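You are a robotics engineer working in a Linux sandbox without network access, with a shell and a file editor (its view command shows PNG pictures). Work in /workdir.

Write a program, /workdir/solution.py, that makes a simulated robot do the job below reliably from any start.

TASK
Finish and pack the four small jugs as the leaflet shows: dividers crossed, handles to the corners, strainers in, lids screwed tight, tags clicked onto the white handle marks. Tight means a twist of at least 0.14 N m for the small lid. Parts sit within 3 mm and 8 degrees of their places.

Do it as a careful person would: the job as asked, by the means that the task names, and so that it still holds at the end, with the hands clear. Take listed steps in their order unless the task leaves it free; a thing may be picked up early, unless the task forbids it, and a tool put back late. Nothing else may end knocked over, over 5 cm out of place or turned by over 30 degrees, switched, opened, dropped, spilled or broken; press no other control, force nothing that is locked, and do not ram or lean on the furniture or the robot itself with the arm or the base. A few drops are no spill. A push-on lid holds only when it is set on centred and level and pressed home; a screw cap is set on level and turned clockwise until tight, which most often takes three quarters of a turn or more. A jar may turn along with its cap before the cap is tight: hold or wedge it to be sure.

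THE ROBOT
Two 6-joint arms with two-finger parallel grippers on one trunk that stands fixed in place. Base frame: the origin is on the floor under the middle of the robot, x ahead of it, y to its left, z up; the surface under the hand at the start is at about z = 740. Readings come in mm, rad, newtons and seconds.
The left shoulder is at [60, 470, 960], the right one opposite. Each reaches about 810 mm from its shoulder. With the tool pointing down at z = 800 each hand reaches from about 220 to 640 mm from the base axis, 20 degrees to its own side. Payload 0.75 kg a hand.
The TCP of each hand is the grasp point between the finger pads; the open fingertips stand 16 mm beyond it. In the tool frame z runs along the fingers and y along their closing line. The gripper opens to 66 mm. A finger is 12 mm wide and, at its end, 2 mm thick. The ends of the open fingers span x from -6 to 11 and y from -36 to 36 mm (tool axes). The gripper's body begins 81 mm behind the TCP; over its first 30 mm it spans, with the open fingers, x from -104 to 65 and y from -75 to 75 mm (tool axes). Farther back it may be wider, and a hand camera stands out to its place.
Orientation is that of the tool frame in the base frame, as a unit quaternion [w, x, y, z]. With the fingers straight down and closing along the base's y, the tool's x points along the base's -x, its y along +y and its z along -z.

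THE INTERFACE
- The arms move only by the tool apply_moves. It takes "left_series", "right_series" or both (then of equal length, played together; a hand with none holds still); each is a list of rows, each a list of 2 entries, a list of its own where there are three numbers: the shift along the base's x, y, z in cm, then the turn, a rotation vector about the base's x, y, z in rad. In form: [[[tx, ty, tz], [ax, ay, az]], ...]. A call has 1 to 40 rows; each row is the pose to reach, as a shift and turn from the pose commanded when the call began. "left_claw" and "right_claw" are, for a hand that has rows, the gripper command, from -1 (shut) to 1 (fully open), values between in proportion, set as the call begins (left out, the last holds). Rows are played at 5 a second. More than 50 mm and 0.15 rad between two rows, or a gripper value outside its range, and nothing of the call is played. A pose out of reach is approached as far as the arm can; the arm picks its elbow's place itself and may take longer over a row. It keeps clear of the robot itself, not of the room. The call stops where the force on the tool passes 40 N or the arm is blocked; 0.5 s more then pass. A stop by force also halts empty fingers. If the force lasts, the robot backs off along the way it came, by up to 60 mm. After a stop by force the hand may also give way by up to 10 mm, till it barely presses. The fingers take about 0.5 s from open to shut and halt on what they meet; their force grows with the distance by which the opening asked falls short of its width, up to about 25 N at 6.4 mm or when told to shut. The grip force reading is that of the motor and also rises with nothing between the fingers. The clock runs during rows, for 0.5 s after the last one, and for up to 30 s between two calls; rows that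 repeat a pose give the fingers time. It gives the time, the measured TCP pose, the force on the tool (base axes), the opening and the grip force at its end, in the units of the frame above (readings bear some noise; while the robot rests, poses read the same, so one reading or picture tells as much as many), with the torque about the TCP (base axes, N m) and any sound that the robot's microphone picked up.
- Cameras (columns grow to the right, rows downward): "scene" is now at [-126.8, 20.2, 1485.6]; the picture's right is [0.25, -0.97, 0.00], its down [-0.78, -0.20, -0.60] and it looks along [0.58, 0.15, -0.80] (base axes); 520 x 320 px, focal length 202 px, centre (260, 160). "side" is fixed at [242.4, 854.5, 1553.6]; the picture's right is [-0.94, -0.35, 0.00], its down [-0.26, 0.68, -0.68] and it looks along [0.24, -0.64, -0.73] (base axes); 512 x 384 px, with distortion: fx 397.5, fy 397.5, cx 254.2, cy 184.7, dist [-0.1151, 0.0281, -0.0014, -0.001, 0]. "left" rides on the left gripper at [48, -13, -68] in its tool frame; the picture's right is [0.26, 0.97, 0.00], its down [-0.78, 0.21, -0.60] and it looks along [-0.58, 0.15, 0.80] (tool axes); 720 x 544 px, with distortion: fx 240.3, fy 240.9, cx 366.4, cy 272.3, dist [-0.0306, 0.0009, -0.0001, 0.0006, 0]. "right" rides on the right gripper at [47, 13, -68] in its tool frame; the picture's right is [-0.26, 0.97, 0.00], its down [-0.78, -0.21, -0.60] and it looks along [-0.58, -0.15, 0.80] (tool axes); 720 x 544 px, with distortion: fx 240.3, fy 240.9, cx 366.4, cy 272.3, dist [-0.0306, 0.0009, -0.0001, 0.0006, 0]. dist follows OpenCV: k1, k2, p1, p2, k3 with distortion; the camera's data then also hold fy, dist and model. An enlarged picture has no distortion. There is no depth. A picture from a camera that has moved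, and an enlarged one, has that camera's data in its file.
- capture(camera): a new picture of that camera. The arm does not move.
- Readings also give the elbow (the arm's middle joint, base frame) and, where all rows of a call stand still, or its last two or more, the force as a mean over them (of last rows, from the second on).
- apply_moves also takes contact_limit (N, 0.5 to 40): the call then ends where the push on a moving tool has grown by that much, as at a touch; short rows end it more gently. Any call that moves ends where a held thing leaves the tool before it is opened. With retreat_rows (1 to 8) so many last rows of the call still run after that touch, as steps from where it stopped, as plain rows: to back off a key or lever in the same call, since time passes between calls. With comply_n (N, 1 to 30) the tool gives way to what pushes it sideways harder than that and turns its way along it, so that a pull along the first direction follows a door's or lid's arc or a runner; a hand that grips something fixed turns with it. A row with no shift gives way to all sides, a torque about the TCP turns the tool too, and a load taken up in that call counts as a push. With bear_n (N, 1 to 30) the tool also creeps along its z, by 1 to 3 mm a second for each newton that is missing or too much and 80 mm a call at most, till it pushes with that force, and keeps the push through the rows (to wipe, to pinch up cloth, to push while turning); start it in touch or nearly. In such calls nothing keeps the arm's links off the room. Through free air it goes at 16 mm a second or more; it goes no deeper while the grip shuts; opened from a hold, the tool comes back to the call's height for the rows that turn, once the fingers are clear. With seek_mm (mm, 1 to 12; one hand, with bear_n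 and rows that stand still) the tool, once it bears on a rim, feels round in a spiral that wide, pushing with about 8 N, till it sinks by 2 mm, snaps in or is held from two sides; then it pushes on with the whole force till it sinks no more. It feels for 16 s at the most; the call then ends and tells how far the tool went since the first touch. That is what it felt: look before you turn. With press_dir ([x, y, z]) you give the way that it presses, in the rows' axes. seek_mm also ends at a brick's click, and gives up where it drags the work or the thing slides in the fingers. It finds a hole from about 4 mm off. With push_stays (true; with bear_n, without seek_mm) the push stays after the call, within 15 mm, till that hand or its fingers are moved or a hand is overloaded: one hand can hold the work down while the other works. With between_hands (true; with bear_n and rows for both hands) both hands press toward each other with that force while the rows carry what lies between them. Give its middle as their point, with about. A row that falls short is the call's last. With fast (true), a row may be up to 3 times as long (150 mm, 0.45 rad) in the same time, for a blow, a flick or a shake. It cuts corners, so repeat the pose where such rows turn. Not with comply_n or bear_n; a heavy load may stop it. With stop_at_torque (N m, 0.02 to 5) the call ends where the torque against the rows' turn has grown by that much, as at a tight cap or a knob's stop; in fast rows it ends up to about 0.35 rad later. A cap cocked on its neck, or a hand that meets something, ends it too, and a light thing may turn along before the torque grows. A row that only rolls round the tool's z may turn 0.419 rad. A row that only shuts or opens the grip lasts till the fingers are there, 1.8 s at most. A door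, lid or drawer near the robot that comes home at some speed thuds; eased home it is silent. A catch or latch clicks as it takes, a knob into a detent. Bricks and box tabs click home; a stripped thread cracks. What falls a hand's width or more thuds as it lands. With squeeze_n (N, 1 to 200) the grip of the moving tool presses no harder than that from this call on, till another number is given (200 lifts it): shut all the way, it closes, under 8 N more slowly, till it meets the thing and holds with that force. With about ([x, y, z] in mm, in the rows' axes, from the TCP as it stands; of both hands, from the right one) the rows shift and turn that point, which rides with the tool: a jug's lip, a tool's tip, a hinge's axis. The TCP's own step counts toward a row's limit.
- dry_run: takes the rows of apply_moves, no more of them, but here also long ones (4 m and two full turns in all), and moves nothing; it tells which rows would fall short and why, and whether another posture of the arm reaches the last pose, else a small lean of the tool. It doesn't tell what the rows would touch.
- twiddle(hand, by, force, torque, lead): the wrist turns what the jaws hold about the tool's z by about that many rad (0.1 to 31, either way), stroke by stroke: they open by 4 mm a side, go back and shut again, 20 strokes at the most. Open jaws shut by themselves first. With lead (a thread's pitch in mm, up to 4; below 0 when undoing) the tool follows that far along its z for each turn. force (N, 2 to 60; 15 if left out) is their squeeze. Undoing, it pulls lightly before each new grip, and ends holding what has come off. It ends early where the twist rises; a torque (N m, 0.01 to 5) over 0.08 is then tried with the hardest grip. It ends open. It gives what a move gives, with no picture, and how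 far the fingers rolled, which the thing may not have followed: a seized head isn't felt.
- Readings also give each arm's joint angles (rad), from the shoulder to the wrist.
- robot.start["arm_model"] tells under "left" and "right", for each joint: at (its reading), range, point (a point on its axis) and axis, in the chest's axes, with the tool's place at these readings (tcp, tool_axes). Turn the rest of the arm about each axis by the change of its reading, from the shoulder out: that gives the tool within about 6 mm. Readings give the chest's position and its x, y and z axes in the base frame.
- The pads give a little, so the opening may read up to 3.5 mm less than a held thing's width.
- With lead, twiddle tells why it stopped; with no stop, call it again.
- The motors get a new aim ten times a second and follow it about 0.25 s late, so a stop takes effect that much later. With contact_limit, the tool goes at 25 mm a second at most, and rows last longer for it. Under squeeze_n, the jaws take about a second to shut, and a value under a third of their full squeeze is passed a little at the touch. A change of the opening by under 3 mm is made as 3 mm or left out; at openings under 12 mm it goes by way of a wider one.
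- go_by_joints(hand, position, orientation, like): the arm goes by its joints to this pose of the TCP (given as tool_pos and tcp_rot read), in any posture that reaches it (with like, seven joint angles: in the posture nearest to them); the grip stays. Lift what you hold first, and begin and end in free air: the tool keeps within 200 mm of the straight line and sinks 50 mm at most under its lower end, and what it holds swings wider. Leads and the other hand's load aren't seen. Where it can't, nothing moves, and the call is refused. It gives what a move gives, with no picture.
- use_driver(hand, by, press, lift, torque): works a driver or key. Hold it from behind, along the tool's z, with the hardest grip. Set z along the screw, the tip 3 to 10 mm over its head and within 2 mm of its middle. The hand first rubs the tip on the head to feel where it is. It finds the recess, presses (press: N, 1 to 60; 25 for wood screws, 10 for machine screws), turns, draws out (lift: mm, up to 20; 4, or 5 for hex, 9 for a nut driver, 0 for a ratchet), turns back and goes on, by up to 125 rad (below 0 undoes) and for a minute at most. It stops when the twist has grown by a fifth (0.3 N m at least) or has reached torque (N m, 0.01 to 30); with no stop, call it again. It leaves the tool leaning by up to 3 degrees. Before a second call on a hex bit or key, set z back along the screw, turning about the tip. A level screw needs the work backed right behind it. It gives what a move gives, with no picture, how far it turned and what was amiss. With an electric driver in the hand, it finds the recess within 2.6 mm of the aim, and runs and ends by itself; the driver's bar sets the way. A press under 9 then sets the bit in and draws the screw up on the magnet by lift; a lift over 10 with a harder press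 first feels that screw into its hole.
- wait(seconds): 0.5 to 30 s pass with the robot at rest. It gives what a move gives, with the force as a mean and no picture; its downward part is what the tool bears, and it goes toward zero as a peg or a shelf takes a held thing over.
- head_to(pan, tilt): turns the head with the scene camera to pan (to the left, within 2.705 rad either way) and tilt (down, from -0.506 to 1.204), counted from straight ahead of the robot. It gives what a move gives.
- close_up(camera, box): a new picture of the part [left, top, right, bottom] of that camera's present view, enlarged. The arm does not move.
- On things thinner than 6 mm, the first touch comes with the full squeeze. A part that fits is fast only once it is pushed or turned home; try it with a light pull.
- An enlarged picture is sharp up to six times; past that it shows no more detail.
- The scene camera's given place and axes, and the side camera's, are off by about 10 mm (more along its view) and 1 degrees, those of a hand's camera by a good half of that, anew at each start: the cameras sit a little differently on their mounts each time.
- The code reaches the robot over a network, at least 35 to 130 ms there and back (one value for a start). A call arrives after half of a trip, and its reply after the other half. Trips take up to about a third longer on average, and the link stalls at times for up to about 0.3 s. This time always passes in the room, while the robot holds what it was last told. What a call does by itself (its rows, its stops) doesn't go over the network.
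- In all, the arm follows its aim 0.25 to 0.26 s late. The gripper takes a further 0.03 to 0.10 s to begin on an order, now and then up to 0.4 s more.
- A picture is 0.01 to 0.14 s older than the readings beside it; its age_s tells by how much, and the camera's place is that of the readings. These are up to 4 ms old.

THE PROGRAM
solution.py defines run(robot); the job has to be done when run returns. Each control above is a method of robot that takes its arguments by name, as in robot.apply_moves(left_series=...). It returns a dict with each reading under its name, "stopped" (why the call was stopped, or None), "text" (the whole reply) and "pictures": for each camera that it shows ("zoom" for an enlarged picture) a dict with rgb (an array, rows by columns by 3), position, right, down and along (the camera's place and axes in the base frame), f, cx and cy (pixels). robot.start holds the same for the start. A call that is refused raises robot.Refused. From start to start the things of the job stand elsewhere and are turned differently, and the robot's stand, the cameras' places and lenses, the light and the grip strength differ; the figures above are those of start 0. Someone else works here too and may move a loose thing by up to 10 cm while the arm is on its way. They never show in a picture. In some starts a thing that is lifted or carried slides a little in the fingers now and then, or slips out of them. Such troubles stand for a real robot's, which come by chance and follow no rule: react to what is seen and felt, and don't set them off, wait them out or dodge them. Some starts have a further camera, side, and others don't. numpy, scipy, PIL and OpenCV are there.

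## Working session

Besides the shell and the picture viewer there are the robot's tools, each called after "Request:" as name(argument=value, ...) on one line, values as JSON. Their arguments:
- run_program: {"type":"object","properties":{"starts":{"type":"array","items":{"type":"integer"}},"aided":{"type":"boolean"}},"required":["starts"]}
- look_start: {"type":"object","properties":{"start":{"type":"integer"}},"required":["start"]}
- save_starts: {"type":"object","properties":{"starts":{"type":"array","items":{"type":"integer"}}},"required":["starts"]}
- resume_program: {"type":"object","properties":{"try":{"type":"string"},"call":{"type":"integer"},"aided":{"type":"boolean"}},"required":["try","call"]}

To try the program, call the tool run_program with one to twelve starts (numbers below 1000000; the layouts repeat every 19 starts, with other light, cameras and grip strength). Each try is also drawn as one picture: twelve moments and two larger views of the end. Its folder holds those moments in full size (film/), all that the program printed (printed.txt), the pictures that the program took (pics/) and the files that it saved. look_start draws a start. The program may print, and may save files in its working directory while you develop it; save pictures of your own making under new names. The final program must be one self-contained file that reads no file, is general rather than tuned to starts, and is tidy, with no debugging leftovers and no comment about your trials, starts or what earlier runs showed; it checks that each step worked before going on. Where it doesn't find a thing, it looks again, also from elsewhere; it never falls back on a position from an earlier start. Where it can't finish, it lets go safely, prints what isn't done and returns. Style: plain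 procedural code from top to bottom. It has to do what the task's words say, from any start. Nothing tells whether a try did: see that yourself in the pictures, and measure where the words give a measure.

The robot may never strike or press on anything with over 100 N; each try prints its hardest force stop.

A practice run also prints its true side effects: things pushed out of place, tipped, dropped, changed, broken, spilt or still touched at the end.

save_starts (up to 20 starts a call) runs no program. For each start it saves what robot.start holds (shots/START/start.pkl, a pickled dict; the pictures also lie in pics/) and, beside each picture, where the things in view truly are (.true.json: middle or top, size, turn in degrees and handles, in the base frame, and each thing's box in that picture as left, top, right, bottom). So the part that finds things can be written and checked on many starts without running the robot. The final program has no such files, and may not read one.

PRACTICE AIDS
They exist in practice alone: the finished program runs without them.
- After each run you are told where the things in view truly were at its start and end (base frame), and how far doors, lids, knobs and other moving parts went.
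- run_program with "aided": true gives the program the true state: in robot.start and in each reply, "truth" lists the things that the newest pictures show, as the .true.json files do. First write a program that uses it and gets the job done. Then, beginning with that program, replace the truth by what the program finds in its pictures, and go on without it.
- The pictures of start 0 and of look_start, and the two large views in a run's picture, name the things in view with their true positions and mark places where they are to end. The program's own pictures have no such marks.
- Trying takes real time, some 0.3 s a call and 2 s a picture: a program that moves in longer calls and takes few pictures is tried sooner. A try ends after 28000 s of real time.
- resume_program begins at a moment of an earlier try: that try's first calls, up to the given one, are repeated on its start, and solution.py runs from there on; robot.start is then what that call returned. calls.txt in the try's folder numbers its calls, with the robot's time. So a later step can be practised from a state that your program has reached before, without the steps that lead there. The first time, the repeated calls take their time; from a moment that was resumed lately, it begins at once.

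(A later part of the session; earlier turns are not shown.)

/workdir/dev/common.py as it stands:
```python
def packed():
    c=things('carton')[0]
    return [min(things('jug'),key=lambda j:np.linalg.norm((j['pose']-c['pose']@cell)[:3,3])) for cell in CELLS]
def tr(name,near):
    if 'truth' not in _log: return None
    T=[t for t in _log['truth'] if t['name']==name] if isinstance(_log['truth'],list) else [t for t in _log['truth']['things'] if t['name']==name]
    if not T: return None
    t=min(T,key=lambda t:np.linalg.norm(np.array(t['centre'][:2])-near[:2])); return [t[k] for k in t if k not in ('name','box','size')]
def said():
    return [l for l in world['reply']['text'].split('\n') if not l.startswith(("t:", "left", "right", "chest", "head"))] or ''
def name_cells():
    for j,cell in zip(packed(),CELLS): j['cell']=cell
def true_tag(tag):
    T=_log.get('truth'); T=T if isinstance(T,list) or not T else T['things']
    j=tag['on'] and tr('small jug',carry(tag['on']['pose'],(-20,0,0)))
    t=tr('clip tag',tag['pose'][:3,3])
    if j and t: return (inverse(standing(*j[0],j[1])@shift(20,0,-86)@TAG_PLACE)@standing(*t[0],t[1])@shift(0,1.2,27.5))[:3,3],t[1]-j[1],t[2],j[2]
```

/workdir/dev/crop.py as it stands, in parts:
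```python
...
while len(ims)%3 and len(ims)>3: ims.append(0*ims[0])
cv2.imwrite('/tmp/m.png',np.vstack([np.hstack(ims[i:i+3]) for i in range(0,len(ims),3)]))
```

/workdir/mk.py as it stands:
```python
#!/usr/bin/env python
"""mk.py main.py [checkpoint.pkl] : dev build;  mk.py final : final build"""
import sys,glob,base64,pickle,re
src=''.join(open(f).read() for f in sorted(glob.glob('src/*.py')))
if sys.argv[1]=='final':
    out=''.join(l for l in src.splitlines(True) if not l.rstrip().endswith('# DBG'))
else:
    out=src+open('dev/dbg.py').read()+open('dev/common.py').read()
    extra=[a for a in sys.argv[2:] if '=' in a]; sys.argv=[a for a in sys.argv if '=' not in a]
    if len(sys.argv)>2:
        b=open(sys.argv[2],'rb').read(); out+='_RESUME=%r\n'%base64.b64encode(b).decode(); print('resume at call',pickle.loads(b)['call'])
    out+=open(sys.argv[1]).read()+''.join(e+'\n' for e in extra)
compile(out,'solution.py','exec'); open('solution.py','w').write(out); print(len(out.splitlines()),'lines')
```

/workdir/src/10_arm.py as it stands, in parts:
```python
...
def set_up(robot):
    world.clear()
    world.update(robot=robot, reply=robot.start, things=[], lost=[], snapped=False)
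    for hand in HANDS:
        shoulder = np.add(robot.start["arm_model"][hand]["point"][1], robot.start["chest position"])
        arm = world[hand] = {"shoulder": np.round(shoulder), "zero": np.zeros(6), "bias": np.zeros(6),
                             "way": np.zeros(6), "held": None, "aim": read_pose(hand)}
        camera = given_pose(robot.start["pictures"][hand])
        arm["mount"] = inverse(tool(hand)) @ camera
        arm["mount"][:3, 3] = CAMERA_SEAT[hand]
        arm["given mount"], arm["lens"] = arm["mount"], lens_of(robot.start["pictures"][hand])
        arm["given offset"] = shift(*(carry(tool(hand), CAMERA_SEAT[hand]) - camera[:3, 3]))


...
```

Request:
run_program(starts=[73,74,75,76,77,78,79,80])

```text
start 73: the program ran to its end; ended at 1781 s after 1168 calls; force stops 0; side effects: none; picture: runs/071_start73/film.png
truly, at the start (base frame, mm): display carton middle [469.0, 224.0, 790.0], turned -91.0 degrees; card divider middle [517.0, -77.0, 785.0], turned -90.0 degrees; card divider middle [603.0, -102.0, 785.0], turned -88.0 degrees; small jug middle [355.0, 426.0, 826.0], turned 5.0 degrees; tea strainer middle [398.0, 53.0, 767.0], turned -91.0 degrees; small jug middle [376.0, 607.0, 826.0], turned -5.0 degrees; tea strainer middle [402.0, -36.0, 767.0], turned -73.0 degrees; small jug middle [521.0, 454.0, 826.0], turned -8.0 degrees; tea strainer middle [410.0, -101.0, 767.0], turned -100.0 degrees; small jug middle [604.0, 610.0, 826.0], turned 6.0 degrees; tea strainer middle [400.0, -229.0, 767.0], turned -82.0 degrees; small lid middle [311.0, 36.0, 756.0], turned 38.0 degrees; clip tag middle [460.0, -14.0, 780.0], turned -90.0 degrees; small lid middle [311.0, -52.0, 756.0], turned 32.0 degrees; clip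 tag middle [460.0, -68.0, 780.0], turned -90.0 degrees; small lid middle [312.0, -141.0, 756.0], turned 43.0 degrees
truly, at the end (base frame, mm): display carton middle [457.0, 246.0, 790.0], turned -92.0 degrees; card divider middle [456.0, 246.0, 789.0], turned -92.0 degrees; card divider middle [456.0, 247.0, 789.0], turned -2.0 degrees; small jug middle [387.0, 180.0, 830.0], turned 44.0 degrees; tea strainer middle [509.0, 189.0, 876.0], turned -16.0 degrees; small jug middle [523.0, 175.0, 830.0], turned 133.0 degrees; tea strainer middle [512.0, 297.0, 876.0], turned -151.0 degrees; small jug middle [527.0, 311.0, 830.0], turned -138.0 degrees; tea strainer middle [403.0, 195.0, 876.0], turned 175.0 degrees; small jug middle [390.0, 317.0, 830.0], turned -47.0 degrees; tea strainer middle [403.0, 303.0, 876.0], turned -100.0 degrees; small lid middle [514.0, 184.0, 920.0], turned 134.0 degrees; clip tag middle [365.0, 158.0, 889.0], turned 44.0 degrees; small lid middle [518.0, 302.0, 920.0], turned -137.0 degrees; clip tag middle [369.0, 341.0, 889.0], turned -47.0 degrees; small lid middle [397.0, 189.0, 920.0], turned 45.0 degrees

start 74: the program ran to its end; ended at 1767 s after 1243 calls; force stops 0; side effects: none; picture: runs/071_start74/film.png
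truly, at the start (base frame, mm): display carton middle [460.0, 210.0, 790.0], turned -90.0 degrees; card divider middle [519.0, -108.0, 785.0], turned -89.0 degrees; card divider middle [604.0, -70.0, 785.0], turned -87.0 degrees; small jug middle [349.0, 405.0, 826.0], turned -5.0 degrees; tea strainer middle [406.0, 13.0, 767.0], turned -91.0 degrees; small jug middle [371.0, 551.0, 826.0], turned 21.0 degrees; tea strainer middle [403.0, -50.0, 767.0], turned -93.0 degrees; small jug middle [561.0, 447.0, 826.0], turned -10.0 degrees; tea strainer middle [407.0, -135.0, 767.0], turned -95.0 degrees; small jug middle [561.0, 614.0, 826.0], turned 21.0 degrees; tea strainer middle [403.0, -234.0, 767.0], turned -70.0 degrees; small lid middle [311.0, 36.0, 756.0], turned 38.0 degrees; clip tag middle [460.0, -14.0, 780.0], turned -90.0 degrees; small lid middle [311.0, -52.0, 756.0], turned 32.0 degrees; clip tag middle [460.0, -68.0, 780.0], turned -90.0 degrees; small lid middle [312.0, -141.0, 756.0], turned 43.0 degrees
truly, at the end (base frame, mm): display carton middle [457.0, 216.0, 790.0], turned -91.0 degrees; card divider middle [457.0, 217.0, 789.0], turned -90.0 degrees; card divider middle [457.0, 217.0, 789.0], turned -1.0 degrees; small jug middle [389.0, 285.0, 830.0], turned -47.0 degrees; tea strainer middle [509.0, 162.0, 876.0], turned -16.0 degrees; small jug middle [523.0, 147.0, 830.0], turned 134.0 degrees; tea strainer middle [512.0, 270.0, 876.0], turned -141.0 degrees; small jug middle [526.0, 284.0, 830.0], turned -137.0 degrees; tea strainer middle [403.0, 163.0, 876.0], turned -170.0 degrees; small jug middle [387.0, 149.0, 830.0], turned 44.0 degrees; tea strainer middle [403.0, 271.0, 876.0], turned -59.0 degrees; small lid middle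 [517.0, 275.0, 920.0], turned -136.0 degrees; clip tag middle [367.0, 308.0, 889.0], turned -46.0 degrees; small lid middle [514.0, 157.0, 920.0], turned 135.0 degrees; clip tag middle [364.0, 127.0, 889.0], turned 43.0 degrees; small lid middle [397.0, 158.0, 920.0], turned 45.0 degrees
Trouble: the left arm was stopped: stopped in row 4 (left hand): the held thing left the tool; the commanded pose is now the measured one

start 75: the program ran to its end; ended at 1869 s after 1325 calls; force stops 0; side effects: none; picture: runs/071_start75/film.png
truly, at the start (base frame, mm): display carton middle [500.0, 217.0, 790.0], turned -90.0 degrees; card divider middle [529.0, -49.0, 785.0], turned -88.0 degrees; card divider middle [600.0, -90.0, 785.0], turned -90.0 degrees; small jug middle [342.0, 422.0, 826.0], turned -10.0 degrees; tea strainer middle [334.0, 133.0, 767.0], turned -91.0 degrees; small jug middle [370.0, 574.0, 826.0], turned 1.0 degrees; tea strainer middle [410.0, -40.0, 767.0], turned -94.0 degrees; small jug middle [604.0, 430.0, 826.0], turned -11.0 degrees; tea strainer middle [407.0, -146.0, 767.0], turned -85.0 degrees; small jug middle [658.0, 567.0, 826.0], turned -10.0 degrees; tea strainer middle [408.0, -240.0, 767.0], turned -88.0 degrees; small lid middle [311.0, 36.0, 756.0], turned 38.0 degrees; clip tag middle [460.0, -14.0, 780.0], turned -90.0 degrees; small lid middle [311.0, -52.0, 756.0], turned 32.0 degrees; clip tag middle [460.0, -68.0, 780.0], turned -90.0 degrees; small lid middle [312.0, -141.0, 756.0], turned 43.0 degrees
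truly, at the end (base frame, mm): display carton middle [489.0, 235.0, 790.0], turned -92.0 degrees; card divider middle [490.0, 237.0, 789.0], turned -92.0 degrees; card divider middle [489.0, 237.0, 789.0], turned 2.0 degrees; small jug middle [560.0, 302.0, 830.0], turned -137.0 degrees; tea strainer middle [545.0, 288.0, 876.0], turned -167.0 degrees; small jug middle [556.0, 166.0, 830.0], turned 134.0 degrees; tea strainer middle [541.0, 180.0, 876.0], turned -46.0 degrees; small jug middle [418.0, 169.0, 830.0], turned 42.0 degrees; tea strainer middle [432.0, 184.0, 876.0], turned -102.0 degrees; small jug middle [424.0, 305.0, 830.0], turned -47.0 degrees; tea strainer middle [438.0, 290.0, 876.0], turned 106.0 degrees; small lid middle [547.0, 176.0, 920.0], turned 134.0 degrees; clip tag middle [402.0, 328.0, 889.0], turned -47.0 degrees; small lid middle [550.0, 293.0, 920.0], turned -136.0 degrees; small lid middle [428.0, 178.0, 920.0], turned 43.0 degrees; clip tag middle [583.0, 324.0, 889.0], turned -138.0 degrees
Trouble: the left arm was stopped: stopped in row 5 (left hand): the held thing left the tool; the commanded pose is now the measured one
Trouble: the left arm was stopped: it fell short

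start 76: the program ran to its end; ended at 1776 s after 1247 calls; force stops 0; side effects: none; picture: runs/071_start76/film.png
truly, at the start (base frame, mm): display carton middle [489.0, 194.0, 790.0], turned -90.0 degrees; card divider middle [535.0, -90.0, 785.0], turned -90.0 degrees; card divider middle [618.0, -72.0, 785.0], turned -99.0 degrees; small jug middle [383.0, 412.0, 826.0], turned -2.0 degrees; tea strainer middle [404.0, 26.0, 767.0], turned -86.0 degrees; small jug middle [354.0, 533.0, 826.0], turned -5.0 degrees; tea strainer middle [407.0, -57.0, 767.0], turned -103.0 degrees; small jug middle [566.0, 418.0, 826.0], turned 19.0 degrees; tea strainer middle [411.0, -131.0, 767.0], turned -92.0 degrees; small jug middle [632.0, 583.0, 826.0], turned -9.0 degrees; tea strainer middle [515.0, -258.0, 767.0], turned -88.0 degrees; small lid middle [311.0, 36.0, 756.0], turned 38.0 degrees; clip tag middle [460.0, -14.0, 780.0], turned -90.0 degrees; small lid middle [311.0, -52.0, 756.0], turned 32.0 degrees; clip tag middle [460.0, -68.0, 780.0], turned -90.0 degrees; small lid middle [312.0, -141.0, 756.0], turned 43.0 degrees
truly, at the end (base frame, mm): display carton middle [460.0, 220.0, 790.0], turned -91.0 degrees; card divider middle [460.0, 221.0, 789.0], turned -91.0 degrees; card divider middle [461.0, 220.0, 789.0], turned -1.0 degrees; small jug middle [390.0, 154.0, 830.0], turned 44.0 degrees; tea strainer middle [514.0, 166.0, 876.0], turned -12.0 degrees; small jug middle [528.0, 286.0, 830.0], turned -136.0 degrees; tea strainer middle [515.0, 272.0, 876.0], turned 180.0 degrees; small jug middle [527.0, 151.0, 830.0], turned 134.0 degrees; tea strainer middle [406.0, 168.0, 876.0], turned 40.0 degrees; small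 jug middle [393.0, 290.0, 830.0], turned -47.0 degrees; tea strainer middle [407.0, 276.0, 876.0], turned -166.0 degrees; small lid middle [519.0, 277.0, 920.0], turned -136.0 degrees; clip tag middle [367.0, 132.0, 889.0], turned 43.0 degrees; small lid middle [518.0, 160.0, 920.0], turned 135.0 degrees; clip tag middle [372.0, 313.0, 889.0], turned -47.0 degrees; small lid middle [400.0, 163.0, 920.0], turned 44.0 degrees
Trouble: the left hand could not take a lid

start 77: the program ran to its end; ended at 314 s after 194 calls; force stops 0; side effects: none; picture: runs/071_start77/film.png
truly, at the start (base frame, mm): display carton middle [470.0, 215.0, 790.0], turned -89.0 degrees; card divider middle [519.0, -61.0, 785.0], turned -88.0 degrees; card divider middle [606.0, -98.0, 785.0], turned -85.0 degrees; small jug middle [379.0, 427.0, 826.0], turned 9.0 degrees; tea strainer middle [402.0, 40.0, 767.0], turned -102.0 degrees; small jug middle [357.0, 587.0, 826.0], turned 2.0 degrees; tea strainer middle [404.0, -43.0, 767.0], turned -83.0 degrees; small jug middle [560.0, 432.0, 826.0], turned -8.0 degrees; tea strainer middle [400.0, -129.0, 767.0], turned -85.0 degrees; small jug middle [536.0, 600.0, 826.0], turned -38.0 degrees; tea strainer middle [407.0, -199.0, 767.0], turned -100.0 degrees; small lid middle [311.0, 36.0, 756.0], turned 38.0 degrees; clip tag middle [460.0, -14.0, 780.0], turned -90.0 degrees; small lid middle [311.0, -52.0, 756.0], turned 32.0 degrees; clip tag middle [460.0, -68.0, 780.0], turned -90.0 degrees; small lid middle [312.0, -141.0, 756.0], turned 43.0 degrees
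truly, at the end (base frame, mm): display carton middle [460.0, 231.0, 790.0], turned -90.0 degrees; card divider middle [461.0, 231.0, 789.0], turned -90.0 degrees; card divider middle [511.0, -90.0, 756.0], turned -91.0 degrees; small jug middle [379.0, 427.0, 826.0], turned 9.0 degrees; tea strainer middle [402.0, 40.0, 767.0], turned -102.0 degrees; small jug middle [357.0, 587.0, 826.0], turned 2.0 degrees; tea strainer middle [404.0, -43.0, 767.0], turned -83.0 degrees; small jug middle [560.0, 432.0, 826.0], turned -8.0 degrees; tea strainer middle [400.0, -129.0, 767.0], turned -85.0 degrees; small jug middle [536.0, 600.0, 826.0], turned -38.0 degrees; tea strainer middle [407.0, -199.0, 767.0], turned -100.0 degrees; small lid middle [311.0, 36.0, 756.0], turned 38.0 degrees; clip tag middle [460.0, -14.0, 780.0], turned -89.0 degrees; small lid middle [311.0, -52.0, 756.0], turned 32.0 degrees; clip tag middle [460.0, -68.0, 780.0], turned -90.0 degrees; small lid middle [312.0, -141.0, 756.0], turned 43.0 degrees
Trouble: a cross divider is not to be found
Trouble: a cross divider is not to be found
Trouble: a cross divider is not to be found
Stopped: three tries have failed. Not done: cross divider, carton within reach, jug 1, jug 2, jug 3, jug 4, strainer 1, strainer 2, strainer 3, strainer 4, lid 1, lid 2, lid 3, lid 4, tag 1, tag 2, tag 3, tag 4, last look at jug 1, last look at jug 2, last look at jug 3, last look at jug 4.

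start 78: the program ran to its end; ended at 1767 s after 1265 calls; force stops 0; side effects: none; picture: runs/071_start78/film.png
truly, at the start (base frame, mm): display carton middle [505.0, 190.0, 790.0], turned -92.0 degrees; card divider middle [526.0, -91.0, 785.0], turned -87.0 degrees; card divider middle [630.0, -89.0, 785.0], turned -91.0 degrees; small jug middle [359.0, 419.0, 826.0], turned 8.0 degrees; tea strainer middle [315.0, 152.0, 767.0], turned -55.0 degrees; small jug middle [355.0, 577.0, 826.0], turned 2.0 degrees; tea strainer middle [398.0, -61.0, 767.0], turned -93.0 degrees; small jug middle [577.0, 440.0, 826.0], turned -13.0 degrees; tea strainer middle [397.0, -140.0, 767.0], turned -92.0 degrees; small jug middle [595.0, 585.0, 826.0], turned -12.0 degrees; tea strainer middle [397.0, -211.0, 767.0], turned -90.0 degrees; small lid middle [311.0, 36.0, 756.0], turned 38.0 degrees; clip tag middle [460.0, -14.0, 780.0], turned -90.0 degrees; small lid middle [311.0, -52.0, 756.0], turned 32.0 degrees; clip tag middle [460.0, -68.0, 780.0], turned -90.0 degrees; small lid middle [312.0, -141.0, 756.0], turned 43.0 degrees
truly, at the end (base frame, mm): display carton middle [475.0, 240.0, 790.0], turned -92.0 degrees; card divider middle [475.0, 239.0, 789.0], turned -93.0 degrees; card divider middle [476.0, 240.0, 789.0], turned -2.0 degrees; small jug middle [404.0, 175.0, 830.0], turned 44.0 degrees; tea strainer middle [530.0, 290.0, 876.0], turned -135.0 degrees; small jug middle [540.0, 169.0, 830.0], turned 133.0 degrees; tea strainer middle [526.0, 183.0, 876.0], turned 7.0 degrees; small jug middle [545.0, 305.0, 830.0], turned -138.0 degrees; tea strainer middle [420.0, 189.0, 876.0], turned 28.0 degrees; small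 jug middle [410.0, 310.0, 830.0], turned -48.0 degrees; tea strainer middle [424.0, 294.0, 876.0], turned -108.0 degrees; small lid middle [531.0, 178.0, 920.0], turned 133.0 degrees; clip tag middle [389.0, 333.0, 889.0], turned -48.0 degrees; small lid middle [535.0, 296.0, 920.0], turned -137.0 degrees; clip tag middle [381.0, 153.0, 889.0], turned 44.0 degrees; small lid middle [414.0, 184.0, 920.0], turned 44.0 degrees

start 79: the program ran to its end; ended at 1787 s after 1192 calls; force stops 0; side effects: none; picture: runs/071_start79/film.png
truly, at the start (base frame, mm): display carton middle [460.0, 210.0, 790.0], turned -90.0 degrees; card divider middle [529.0, -101.0, 785.0], turned -90.0 degrees; card divider middle [613.0, -116.0, 785.0], turned -88.0 degrees; small jug middle [370.0, 423.0, 826.0], turned 26.0 degrees; tea strainer middle [396.0, 16.0, 767.0], turned -94.0 degrees; small jug middle [367.0, 585.0, 826.0], turned 28.0 degrees; tea strainer middle [397.0, -68.0, 767.0], turned -90.0 degrees; small jug middle [589.0, 409.0, 826.0], turned -14.0 degrees; tea strainer middle [407.0, -137.0, 767.0], turned -91.0 degrees; small jug middle [594.0, 576.0, 826.0], turned -26.0 degrees; tea strainer middle [401.0, -197.0, 767.0], turned -91.0 degrees; small lid middle [311.0, 36.0, 756.0], turned 38.0 degrees; clip tag middle [460.0, -14.0, 780.0], turned -90.0 degrees; small lid middle [311.0, -52.0, 756.0], turned 32.0 degrees; clip tag middle [460.0, -68.0, 780.0], turned -90.0 degrees; small lid middle [312.0, -141.0, 756.0], turned 43.0 degrees
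truly, at the end (base frame, mm): display carton middle [457.0, 215.0, 790.0], turned -90.0 degrees; card divider middle [456.0, 215.0, 789.0], turned -91.0 degrees; card divider middle [457.0, 215.0, 789.0], turned -3.0 degrees; small jug middle [524.0, 146.0, 830.0], turned 135.0 degrees; tea strainer middle [510.0, 160.0, 876.0], turned -56.0 degrees; small jug middle [526.0, 282.0, 830.0], turned -136.0 degrees; tea strainer middle [510.0, 268.0, 876.0], turned -138.0 degrees; small jug middle [387.0, 147.0, 830.0], turned 46.0 degrees; tea strainer middle [402.0, 162.0, 876.0], turned 136.0 degrees; small jug middle [389.0, 284.0, 830.0], turned -46.0 degrees; tea strainer middle [403.0, 271.0, 876.0], turned -85.0 degrees; small lid middle [516.0, 273.0, 920.0], turned -136.0 degrees; clip tag middle [368.0, 307.0, 889.0], turned -48.0 degrees; small lid middle [514.0, 155.0, 920.0], turned 135.0 degrees; clip tag middle [364.0, 124.0, 889.0], turned 44.0 degrees; small lid middle [396.0, 156.0, 920.0], turned 46.0 degrees

start 80: the program ran to its end; ended at 207 s after 120 calls; force stops 0; side effects: none; picture: runs/071_start80/film.png
truly, at the start (base frame, mm): display carton middle [473.0, 220.0, 790.0], turned -90.0 degrees; card divider middle [525.0, -91.0, 785.0], turned -91.0 degrees; card divider middle [607.0, -93.0, 785.0], turned -94.0 degrees; small jug middle [338.0, 416.0, 826.0], turned -10.0 degrees; tea strainer middle [397.0, 20.0, 767.0], turned -90.0 degrees; small jug middle [336.0, 530.0, 826.0], turned 1.0 degrees; tea strainer middle [397.0, -55.0, 767.0], turned -86.0 degrees; small jug middle [528.0, 442.0, 826.0], turned -18.0 degrees; tea strainer middle [397.0, -141.0, 767.0], turned -95.0 degrees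; small jug middle [554.0, 622.0, 826.0], turned 24.0 degrees; tea strainer middle [404.0, -220.0, 767.0], turned -76.0 degrees; small lid middle [311.0, 36.0, 756.0], turned 38.0 degrees; clip tag middle [460.0, -14.0, 780.0], turned -90.0 degrees; small lid middle [311.0, -52.0, 756.0], turned 32.0 degrees; clip tag middle [460.0, -68.0, 780.0], turned -90.0 degrees; small lid middle [312.0, -141.0, 756.0], turned 43.0 degrees
truly, at the end (base frame, mm): display carton middle [467.0, 225.0, 790.0], turned -91.0 degrees; card divider middle [412.0, -28.0, 802.0], turned -103.0 degrees; card divider middle [607.0, -93.0, 785.0], turned -94.0 degrees; small jug middle [338.0, 416.0, 826.0], turned -10.0 degrees; tea strainer middle [397.0, 20.0, 767.0], turned -90.0 degrees; small jug middle [336.0, 530.0, 826.0], turned 1.0 degrees; tea strainer middle [397.0, -55.0, 767.0], turned -86.0 degrees; small jug middle [528.0, 442.0, 826.0], turned -18.0 degrees; tea strainer middle [397.0, -141.0, 767.0], turned -95.0 degrees; small jug middle [554.0, 622.0, 826.0], turned 24.0 degrees; tea strainer middle [404.0, -220.0, 767.0], turned -76.0 degrees; small lid middle [311.0, 36.0, 756.0], turned 38.0 degrees; clip tag middle [463.0, -8.0, 782.0], turned -90.0 degrees; small lid middle [311.0, -52.0, 756.0], turned 32.0 degrees; clip tag middle [462.0, -68.0, 781.0], turned -90.0 degrees; small lid middle [312.0, -141.0, 756.0], turned 43.0 degrees
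Trouble: the right arm was stopped: stopped in row 17 (right hand): the held thing left the tool; the commanded pose is now the measured one
Trouble: a divider is not to be found
Trouble: a divider is not to be found
Stopped: three tries have failed. Not done: divider, cross divider, carton within reach, jug 1, jug 2, jug 3, jug 4, strainer 1, strainer 2, strainer 3, strainer 4, lid 1, lid 2, lid 3, lid 4, tag 1, tag 2, tag 3, tag 4, last look at jug 1, last look at jug 2, last look at jug 3, last look at jug 4.
```

View /workdir/runs/071_start77/film.png

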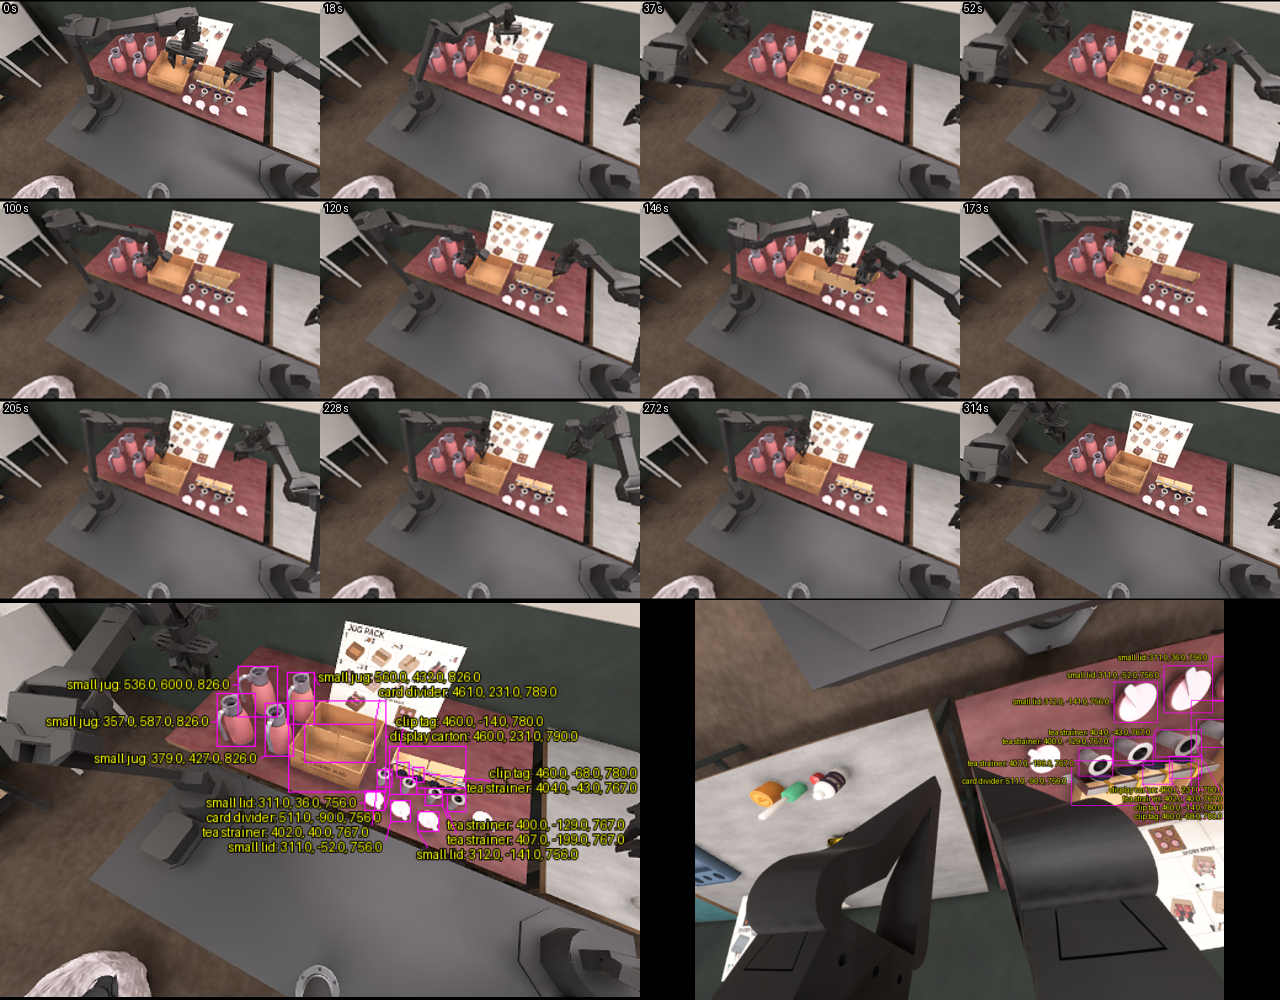

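View /workdir/runs/071_start80/film.png

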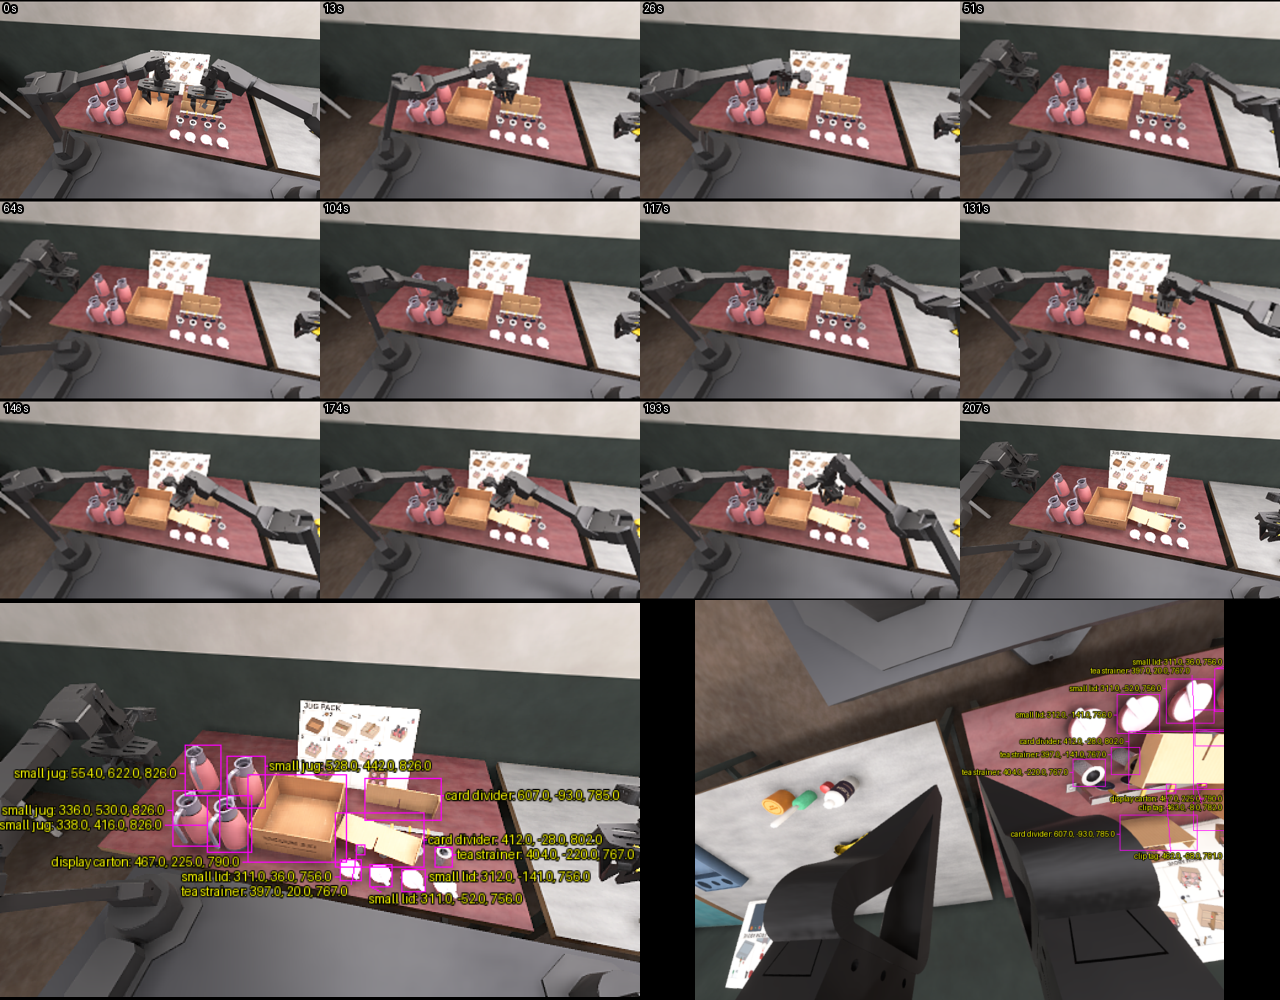

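```bash
cd /workdir; ls runs/071_start77/pics | grep png | tr '\n' ' '; echo; ls runs/071_start80/pics | grep png | tr '\n' ' '; echo; sed -n 60,125p runs/071_start80/calls.txt | tr '\n' '|'
```

```text
000_left.png 000_right.png 000_scene.png 000_side.png 005_left.png 008_left.png 010_left.png 013_left.png 016_left.png 018_left.png 021_left.png 023_left.png 025_left.png 028_left.png 031_right.png 033_right.png 036_right.png 038_right.png 041_right.png 043_right.png 046_right.png 049_zoom.png 051_zoom.png 062_zoom.png 065_zoom.png 067_zoom.png 078_left.png 080_zoom.png 083_zoom.png 085_zoom.png 098_zoom.png 099_zoom.png 108_left.png 121_zoom.png 125_left.png 126_zoom.png 128_right.png 130_right.png 131_right.png 133_zoom.png 134_right.png 136_zoom.png 137_zoom.png 139_right.png 140_zoom.png 141_zoom.png 143_right.png 144_zoom.png 145_zoom.png 148_right.png 149_zoom.png 150_zoom.png 152_right.png 153_zoom.png 154_zoom.png 162_right.png 163_right.png 166_zoom.png 167_right.png 168_zoom.png 169_zoom.png 171_right.png 172_zoom.png 173_zoom.png 175_right.png 176_zoom.png 177_zoom.png 180_right.png 181_zoom.png 182_zoom.png 184_right.png 185_zoom.png 193_right.png 194_right.png 195_zoom.png 197_zoom.png 198_right.png 199_zoom.png 200_zoom.png 202_right.png 203_zoom.png 204_zoom.png 207_right.png 208_zoom.png 209_zoom.png 211_right.png 212_zoom.png 213_zoom.png 215_right.png 216_zoom.png 217_zoom.png 
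000_left.png 000_right.png 000_scene.png 000_side.png 005_left.png 008_left.png 010_left.png 013_left.png 015_left.png 018_left.png 020_left.png 023_left.png 025_left.png 027_left.png 030_right.png 032_right.png 035_right.png 037_right.png 040_right.png 042_right.png 045_right.png 048_zoom.png 050_zoom.png 061_zoom.png 064_zoom.png 066_zoom.png 081_zoom.png 082_right.png 084_zoom.png 086_zoom.png 087_right.png 089_zoom.png 090_zoom.png 092_right.png 093_zoom.png 094_zoom.png 097_right.png 098_zoom.png 099_zoom.png 101_right.png 102_zoom.png 103_zoom.png 106_right.png 107_zoom.png 112_zoom.png 113_right.png 116_zoom.png 117_right.png 118_zoom.png 119_zoom.png 121_right.png 122_zoom.png 123_zoom.png 126_right.png 127_zoom.png 128_zoom.png 130_right.png 131_zoom.png 132_zoom.png 134_right.png 135_zoom.png 
60 131.1 s apply_moves|61 132.2 s wait|62 133.2 s apply_moves|63 134.3 s wait|64 136.0 s apply_moves|65 137.8 s apply_moves|66 137.9 s close_up|67 138.4 s capture|68 138.8 s close_up|69 145.2 s apply_moves|70 145.3 s close_up|71 145.9 s capture|72 146.3 s close_up|73 146.9 s close_up|74 149.8 s apply_moves|75 149.9 s capture|76 150.3 s close_up|77 150.9 s close_up|78 155.1 s apply_moves|79 155.2 s capture|80 155.7 s close_up|81 156.3 s close_up|82 159.3 s apply_moves|83 159.4 s capture|84 160.0 s close_up|85 160.6 s close_up|86 164.2 s apply_moves|87 164.3 s capture|88 164.9 s close_up|89 166.5 s wait|90 167.5 s apply_moves|91 168.6 s wait|92 169.6 s apply_moves|93 169.7 s close_up|94 170.2 s capture|95 173.5 s apply_moves|96 173.6 s close_up|97 174.2 s capture|98 174.6 s close_up|99 175.2 s close_up|100 178.1 s apply_moves|101 178.2 s capture|102 178.7 s close_up|103 179.2 s close_up|104 183.4 s apply_moves|105 183.5 s capture|106 184.0 s close_up|107 184.6 s close_up|108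 187.7 s apply_moves|109 187.7 s capture|110 188.3 s close_up|111 188.9 s close_up|112 192.5 s apply_moves|113 192.6 s capture|114 193.2 s close_up|115 194.8 s wait|116 195.8 s apply_moves|117 200.0 s apply_moves|118 201.1 s wait|119 202.1 s apply_moves|120 207.2 s apply_moves|
```

```bash
cd /workdir; sed -n 88,120p runs/071_start77/calls.txt | tr '\n' '|'; python - <<'E'
import cv2,numpy as np,json
def sheet(run,names,out,w=480):
    ims=[]
    for n in names:
        im=cv2.imread(f'runs/{run}/pics/{n}.png'); im=cv2.resize(im,(w,int(w*im.shape[0]/im.shape[1])))
        j=json.load(open(f'runs/{run}/pics/{n}.json'))
        cv2.putText(im,n+' '+str(np.round(j['position'])),(5,15),0,0.5,(0,255,255),1); ims.append(cv2.resize(im,(w,int(w*544/720))))
    while len(ims)%3: ims.append(0*ims[0])
    cv2.imwrite(out,np.vstack([np.hstack(ims[i:i+3]) for i in range(0,len(ims),3)]))
sheet('071_start77',['065_zoom','067_zoom','078_left','080_zoom','125_left','128_right','130_right','131_right','134_right'],'/tmp/m.png')
E
```

```text
88 175.4 s capture|89 176.8 s apply_moves|90 178.0 s apply_moves|91 179.3 s apply_moves|92 180.7 s apply_moves|93 182.0 s apply_moves|94 183.2 s apply_moves|95 184.5 s apply_moves|96 185.8 s apply_moves|97 186.8 s apply_moves|98 187.9 s apply_moves|99 188.7 s apply_moves|100 188.9 s close_up|101 191.5 s apply_moves|102 194.6 s apply_moves|103 194.7 s capture|104 194.9 s close_up|105 199.1 s apply_moves|106 199.2 s capture|107 200.8 s apply_moves|108 201.0 s capture|109 201.6 s capture|110 204.2 s apply_moves|111 204.4 s close_up|112 205.1 s capture|113 205.5 s close_up|114 206.2 s close_up|115 209.2 s apply_moves|116 209.3 s capture|117 209.8 s close_up|118 210.5 s close_up|119 214.8 s apply_moves|120 214.9 s capture|
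```

View /tmp/m.png

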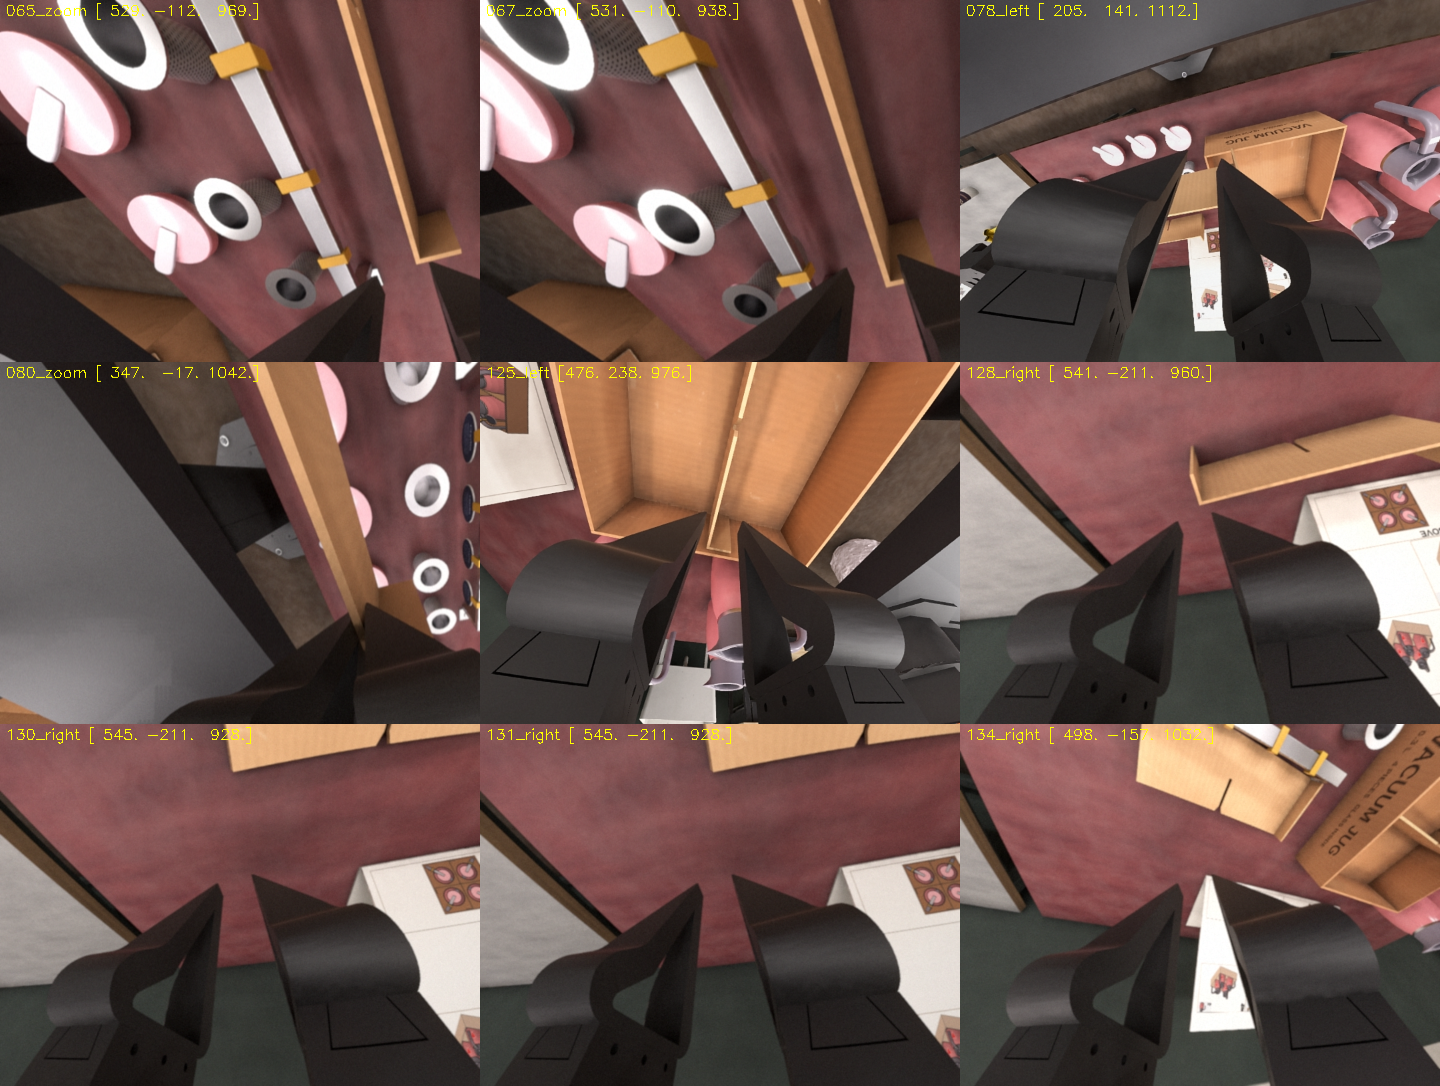

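```bash
cd /workdir; cp solution.py /tmp/final_b.py; python mk.py dev/full.py '_LIMIT=9000' '_LAST=4'
```

```text
2425 lines
```

Request:
run_program(starts=[77,80])

```text
start 77: the program ran to its end; ended at 290 s after 172 calls; force stops 0; side effects: none; picture: runs/072_start77/film.png
truly, at the start (base frame, mm): display carton middle [470.0, 215.0, 790.0], turned -89.0 degrees; card divider middle [519.0, -61.0, 785.0], turned -88.0 degrees; card divider middle [606.0, -98.0, 785.0], turned -85.0 degrees; small jug middle [379.0, 427.0, 826.0], turned 9.0 degrees; tea strainer middle [402.0, 40.0, 767.0], turned -102.0 degrees; small jug middle [357.0, 587.0, 826.0], turned 2.0 degrees; tea strainer middle [404.0, -43.0, 767.0], turned -83.0 degrees; small jug middle [560.0, 432.0, 826.0], turned -8.0 degrees; tea strainer middle [400.0, -129.0, 767.0], turned -85.0 degrees; small jug middle [536.0, 600.0, 826.0], turned -38.0 degrees; tea strainer middle [407.0, -199.0, 767.0], turned -100.0 degrees; small lid middle [311.0, 36.0, 756.0], turned 38.0 degrees; clip tag middle [460.0, -14.0, 780.0], turned -90.0 degrees; small lid middle [311.0, -52.0, 756.0], turned 32.0 degrees; clip tag middle [460.0, -68.0, 780.0], turned -90.0 degrees; small lid middle [312.0, -141.0, 756.0], turned 43.0 degrees
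truly, at the end (base frame, mm): display carton middle [448.0, 256.0, 790.0], turned -95.0 degrees; card divider middle [447.0, 257.0, 789.0], turned -94.0 degrees; card divider middle [447.0, 256.0, 789.0], turned 176.0 degrees; small jug middle [378.0, 430.0, 826.0], turned 8.0 degrees; tea strainer middle [402.0, 40.0, 767.0], turned -102.0 degrees; small jug middle [357.0, 587.0, 826.0], turned 2.0 degrees; tea strainer middle [404.0, -43.0, 767.0], turned -83.0 degrees; small jug middle [560.0, 432.0, 826.0], turned -8.0 degrees; tea strainer middle [400.0, -129.0, 767.0], turned -85.0 degrees; small jug middle [536.0, 600.0, 826.0], turned -38.0 degrees; tea strainer middle [407.0, -199.0, 767.0], turned -100.0 degrees; small lid middle [311.0, 36.0, 756.0], turned 38.0 degrees; clip tag middle [460.0, -14.0, 780.0], turned -90.0 degrees; small lid middle [311.0, -52.0, 756.0], turned 32.0 degrees; clip tag middle [460.0, -68.0, 780.0], turned -90.0 degrees; small lid middle [312.0, -141.0, 756.0], turned 43.0 degrees
done 280

start 80: the program ran to its end; ended at 294 s after 168 calls; force stops 0; side effects: none; picture: runs/072_start80/film.png
truly, at the start (base frame, mm): display carton middle [473.0, 220.0, 790.0], turned -90.0 degrees; card divider middle [525.0, -91.0, 785.0], turned -91.0 degrees; card divider middle [607.0, -93.0, 785.0], turned -94.0 degrees; small jug middle [338.0, 416.0, 826.0], turned -10.0 degrees; tea strainer middle [397.0, 20.0, 767.0], turned -90.0 degrees; small jug middle [336.0, 530.0, 826.0], turned 1.0 degrees; tea strainer middle [397.0, -55.0, 767.0], turned -86.0 degrees; small jug middle [528.0, 442.0, 826.0], turned -18.0 degrees; tea strainer middle [397.0, -141.0, 767.0], turned -95.0 degrees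; small jug middle [554.0, 622.0, 826.0], turned 24.0 degrees; tea strainer middle [404.0, -220.0, 767.0], turned -76.0 degrees; small lid middle [311.0, 36.0, 756.0], turned 38.0 degrees; clip tag middle [460.0, -14.0, 780.0], turned -90.0 degrees; small lid middle [311.0, -52.0, 756.0], turned 32.0 degrees; clip tag middle [460.0, -68.0, 780.0], turned -90.0 degrees; small lid middle [312.0, -141.0, 756.0], turned 43.0 degrees
truly, at the end (base frame, mm): 
done 281
```

```bash
cd /workdir; awk '/STEP 3/{f=1} f' runs/072_start77/log.txt | grep -v "^[0-9.]* \(fit\|search\|servo\)" | head -24 | cut -c1-260; for n in 128_right 130_right; do python -c "
import json;j=json.load(open('runs/071_start77/pics/$n.json'));print({k:j[k] for k in ('position','along','down')})"; done; ls runs/072_start77/pics | grep "right.png" | tail -5; grep -E "PICK|AT " runs/072_start80/log.txt | cut -c1-200
```

```text
200.4 STEP 3 cross divider real 190 cpu 67 MB 465
200.4 PICK right cross divider 5.17 [118.5  -14.17  86.44] lean 8.00 yaw -90.00
200.4 route right 15 0 0 0.00 [30, 30]
205.2 play right 16 {'right_claw': -0.33333333333333337} at [ 602.05 -224.19  902.06] lag [-1.11 -0.96 -1.75  0.61  0.45 -0.02] F [-14.4, -6.4, -2.5] M [0.19, -0.13, 0.03] gap 21.00 0.10 
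205.2 view 38 right
205.2 match cross divider [ 607.34 -105.96  740.68] -85.98 0.05 by [-0.08 -0.39 -0.   -0.01 -0.05  0.13] found 0.99 0.99
207.0 play right 4 {} at [ 600.91 -226.05  866.86] lag [-0.79 -1.45  1.93  1.14  0.1  -0.01] F [2.4, 1.2, 3.7] M [-0.01, 0.18, 0.0] gap 21.00 0.10 
207.0 view 39 right
207.0 match cross divider [ 607.   -105.87  740.47] -86.01 0.04 by [-0.34  0.1  -0.21 -0.01 -0.04 -0.03] found 1.00 1.00
208.5 play right 3 {} at [ 599.86 -225.36  855.83] lag [-2.01 -1.83  1.01  0.67  0.64  0.03] F [-3.7, -2.6, 2.6] M [-0.01, 0.19, 0.0] gap 21.00 0.10 
209.8 play right 3 {} at [ 602.32 -223.87  845.04] lag [-1.38  0.06  0.3   0.66  0.32  0.26] F [5.1, 2.0, 3.8] M [-0.07, 0.21, -0.04] gap 21.00 0.00 
211.0 play right 3 {} at [ 600.62 -224.72  834.54] lag [-2.27  0.25 -0.15  0.66  0.26  0.17] F [-8.2, -3.7, 0.4] M [0.11, -0.18, 0.01] gap 21.00 0.10 
212.1 play right 2 {} at [ 601.66 -224.47  829.35] lag [-1.8   0.8   2.3   0.8   0.13  0.06] F [-1.1, -0.5, 1.8] M [-0.09, 0.16, 0.0] gap 21.00 0.00 
213.1 play right 2 {} at [ 600.91 -224.79  826.09] lag [-2.    1.29  1.55  0.85  0.14  0.  ] F [4.1, 2.4, 2.5] M [-0.08, 0.16, -0.03] gap 21.00 0.20 
213.1 AT cross divider [-0.21  0.28 -0.82  0.08 -0.07 -0.04]
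214.8 play right 4 {'squeeze_n': 200, 'right_claw': np.float64(-1.0)} at [ 601.16 -224.93  825.79] lag [-1.8   1.09  1.15  0.86  0.02  0.  ] F [3.0, 1.3, 4.4] M [-0.11, 0.18, 0.0] gap 1.90 27.00 
216.4 play right 5 {} at [ 601.07 -225.48  857.33] lag [ -6.27  -1.44 -22.54  -0.4    2.35   0.02] F [0.4, -0.4, -4.3] M [0.01, -0.2, -0.03] gap 1.90 27.10 
216.4 route right 15 0 30 0.00 [30, 30]
220.5 play right 16 {} at [324.89 -87.75 971.21] lag [-0.35  1.08 -7.46 -0.45  0.7   0.22] F [3.3, 5.4, -1.2] M [0.21, -0.04, 0.01] gap 1.90 27.30 
220.5 view 40 right
220.5 hold cross divider pose [339.08  31.74 887.36] -89.78 tilt 0.80 found 0.98
220.5 PICK left cross divider 1.67 [-53.42   0.    86.  ] lean 0.00 yaw -0.00
220.5 route left 11 0 30 0.00 [30, 30]
224.2 play left 12 {'left_claw': -0.33333333333333337} at [ 337.31   85.2  1049.08] lag [-1.41  2.12  0.46  1.26 -0.27 -0.17] F [-5.8, 9.1, -4.3] M [-0.21, -0.03, -0.04] gap 21.90 0.20 
{'position': [541.0, -211.3, 960.5], 'along': [0.7081, -0.0453, -0.7046], 'down': [0.6929, -0.147, 0.7058]}
{'position': [544.7, -210.9, 927.7], 'along': [0.7073, -0.0558, -0.7048], 'down': [0.6936, -0.1382, 0.707]}
043_right.png
046_right.png
135_right.png
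137_right.png
148_right.png
64.9 PICK left carton 3.49 [-123.5    92.52   96.62] lean 12.00 yaw -90.00
105.5 AT carton [-0.25 -0.54 -0.33 -0.08  0.2  -0.12]
113.1 PICK right divider 3.27 [101.42   0.    86.  ] lean 0.00 yaw 180.00
123.9 AT divider [ 0.02  0.02 -0.27 -0.01 -0.04  0.06]
138.2 PICK left divider 1.67 [-53.42   0.    86.  ] lean 0.00 yaw -0.00
151.5 AT divider [ 0.83  0.41 -0.04 -0.04 -0.01 -0.01]
187.9 PICK right cross divider 4.80 [118.5  -20.95  85.48] lean 8.00 yaw 90.00
203.0 AT cross divider [ 0.12 -1.04 -0.24 -0.04  0.09 -0.41]
211.0 PICK left cross divider 1.67 [-53.42   0.    86.  ] lean 0.00 yaw -0.00
222.1 AT cross divider [-0.23  0.09  1.33 -0.24  0.02 -0.04]
```

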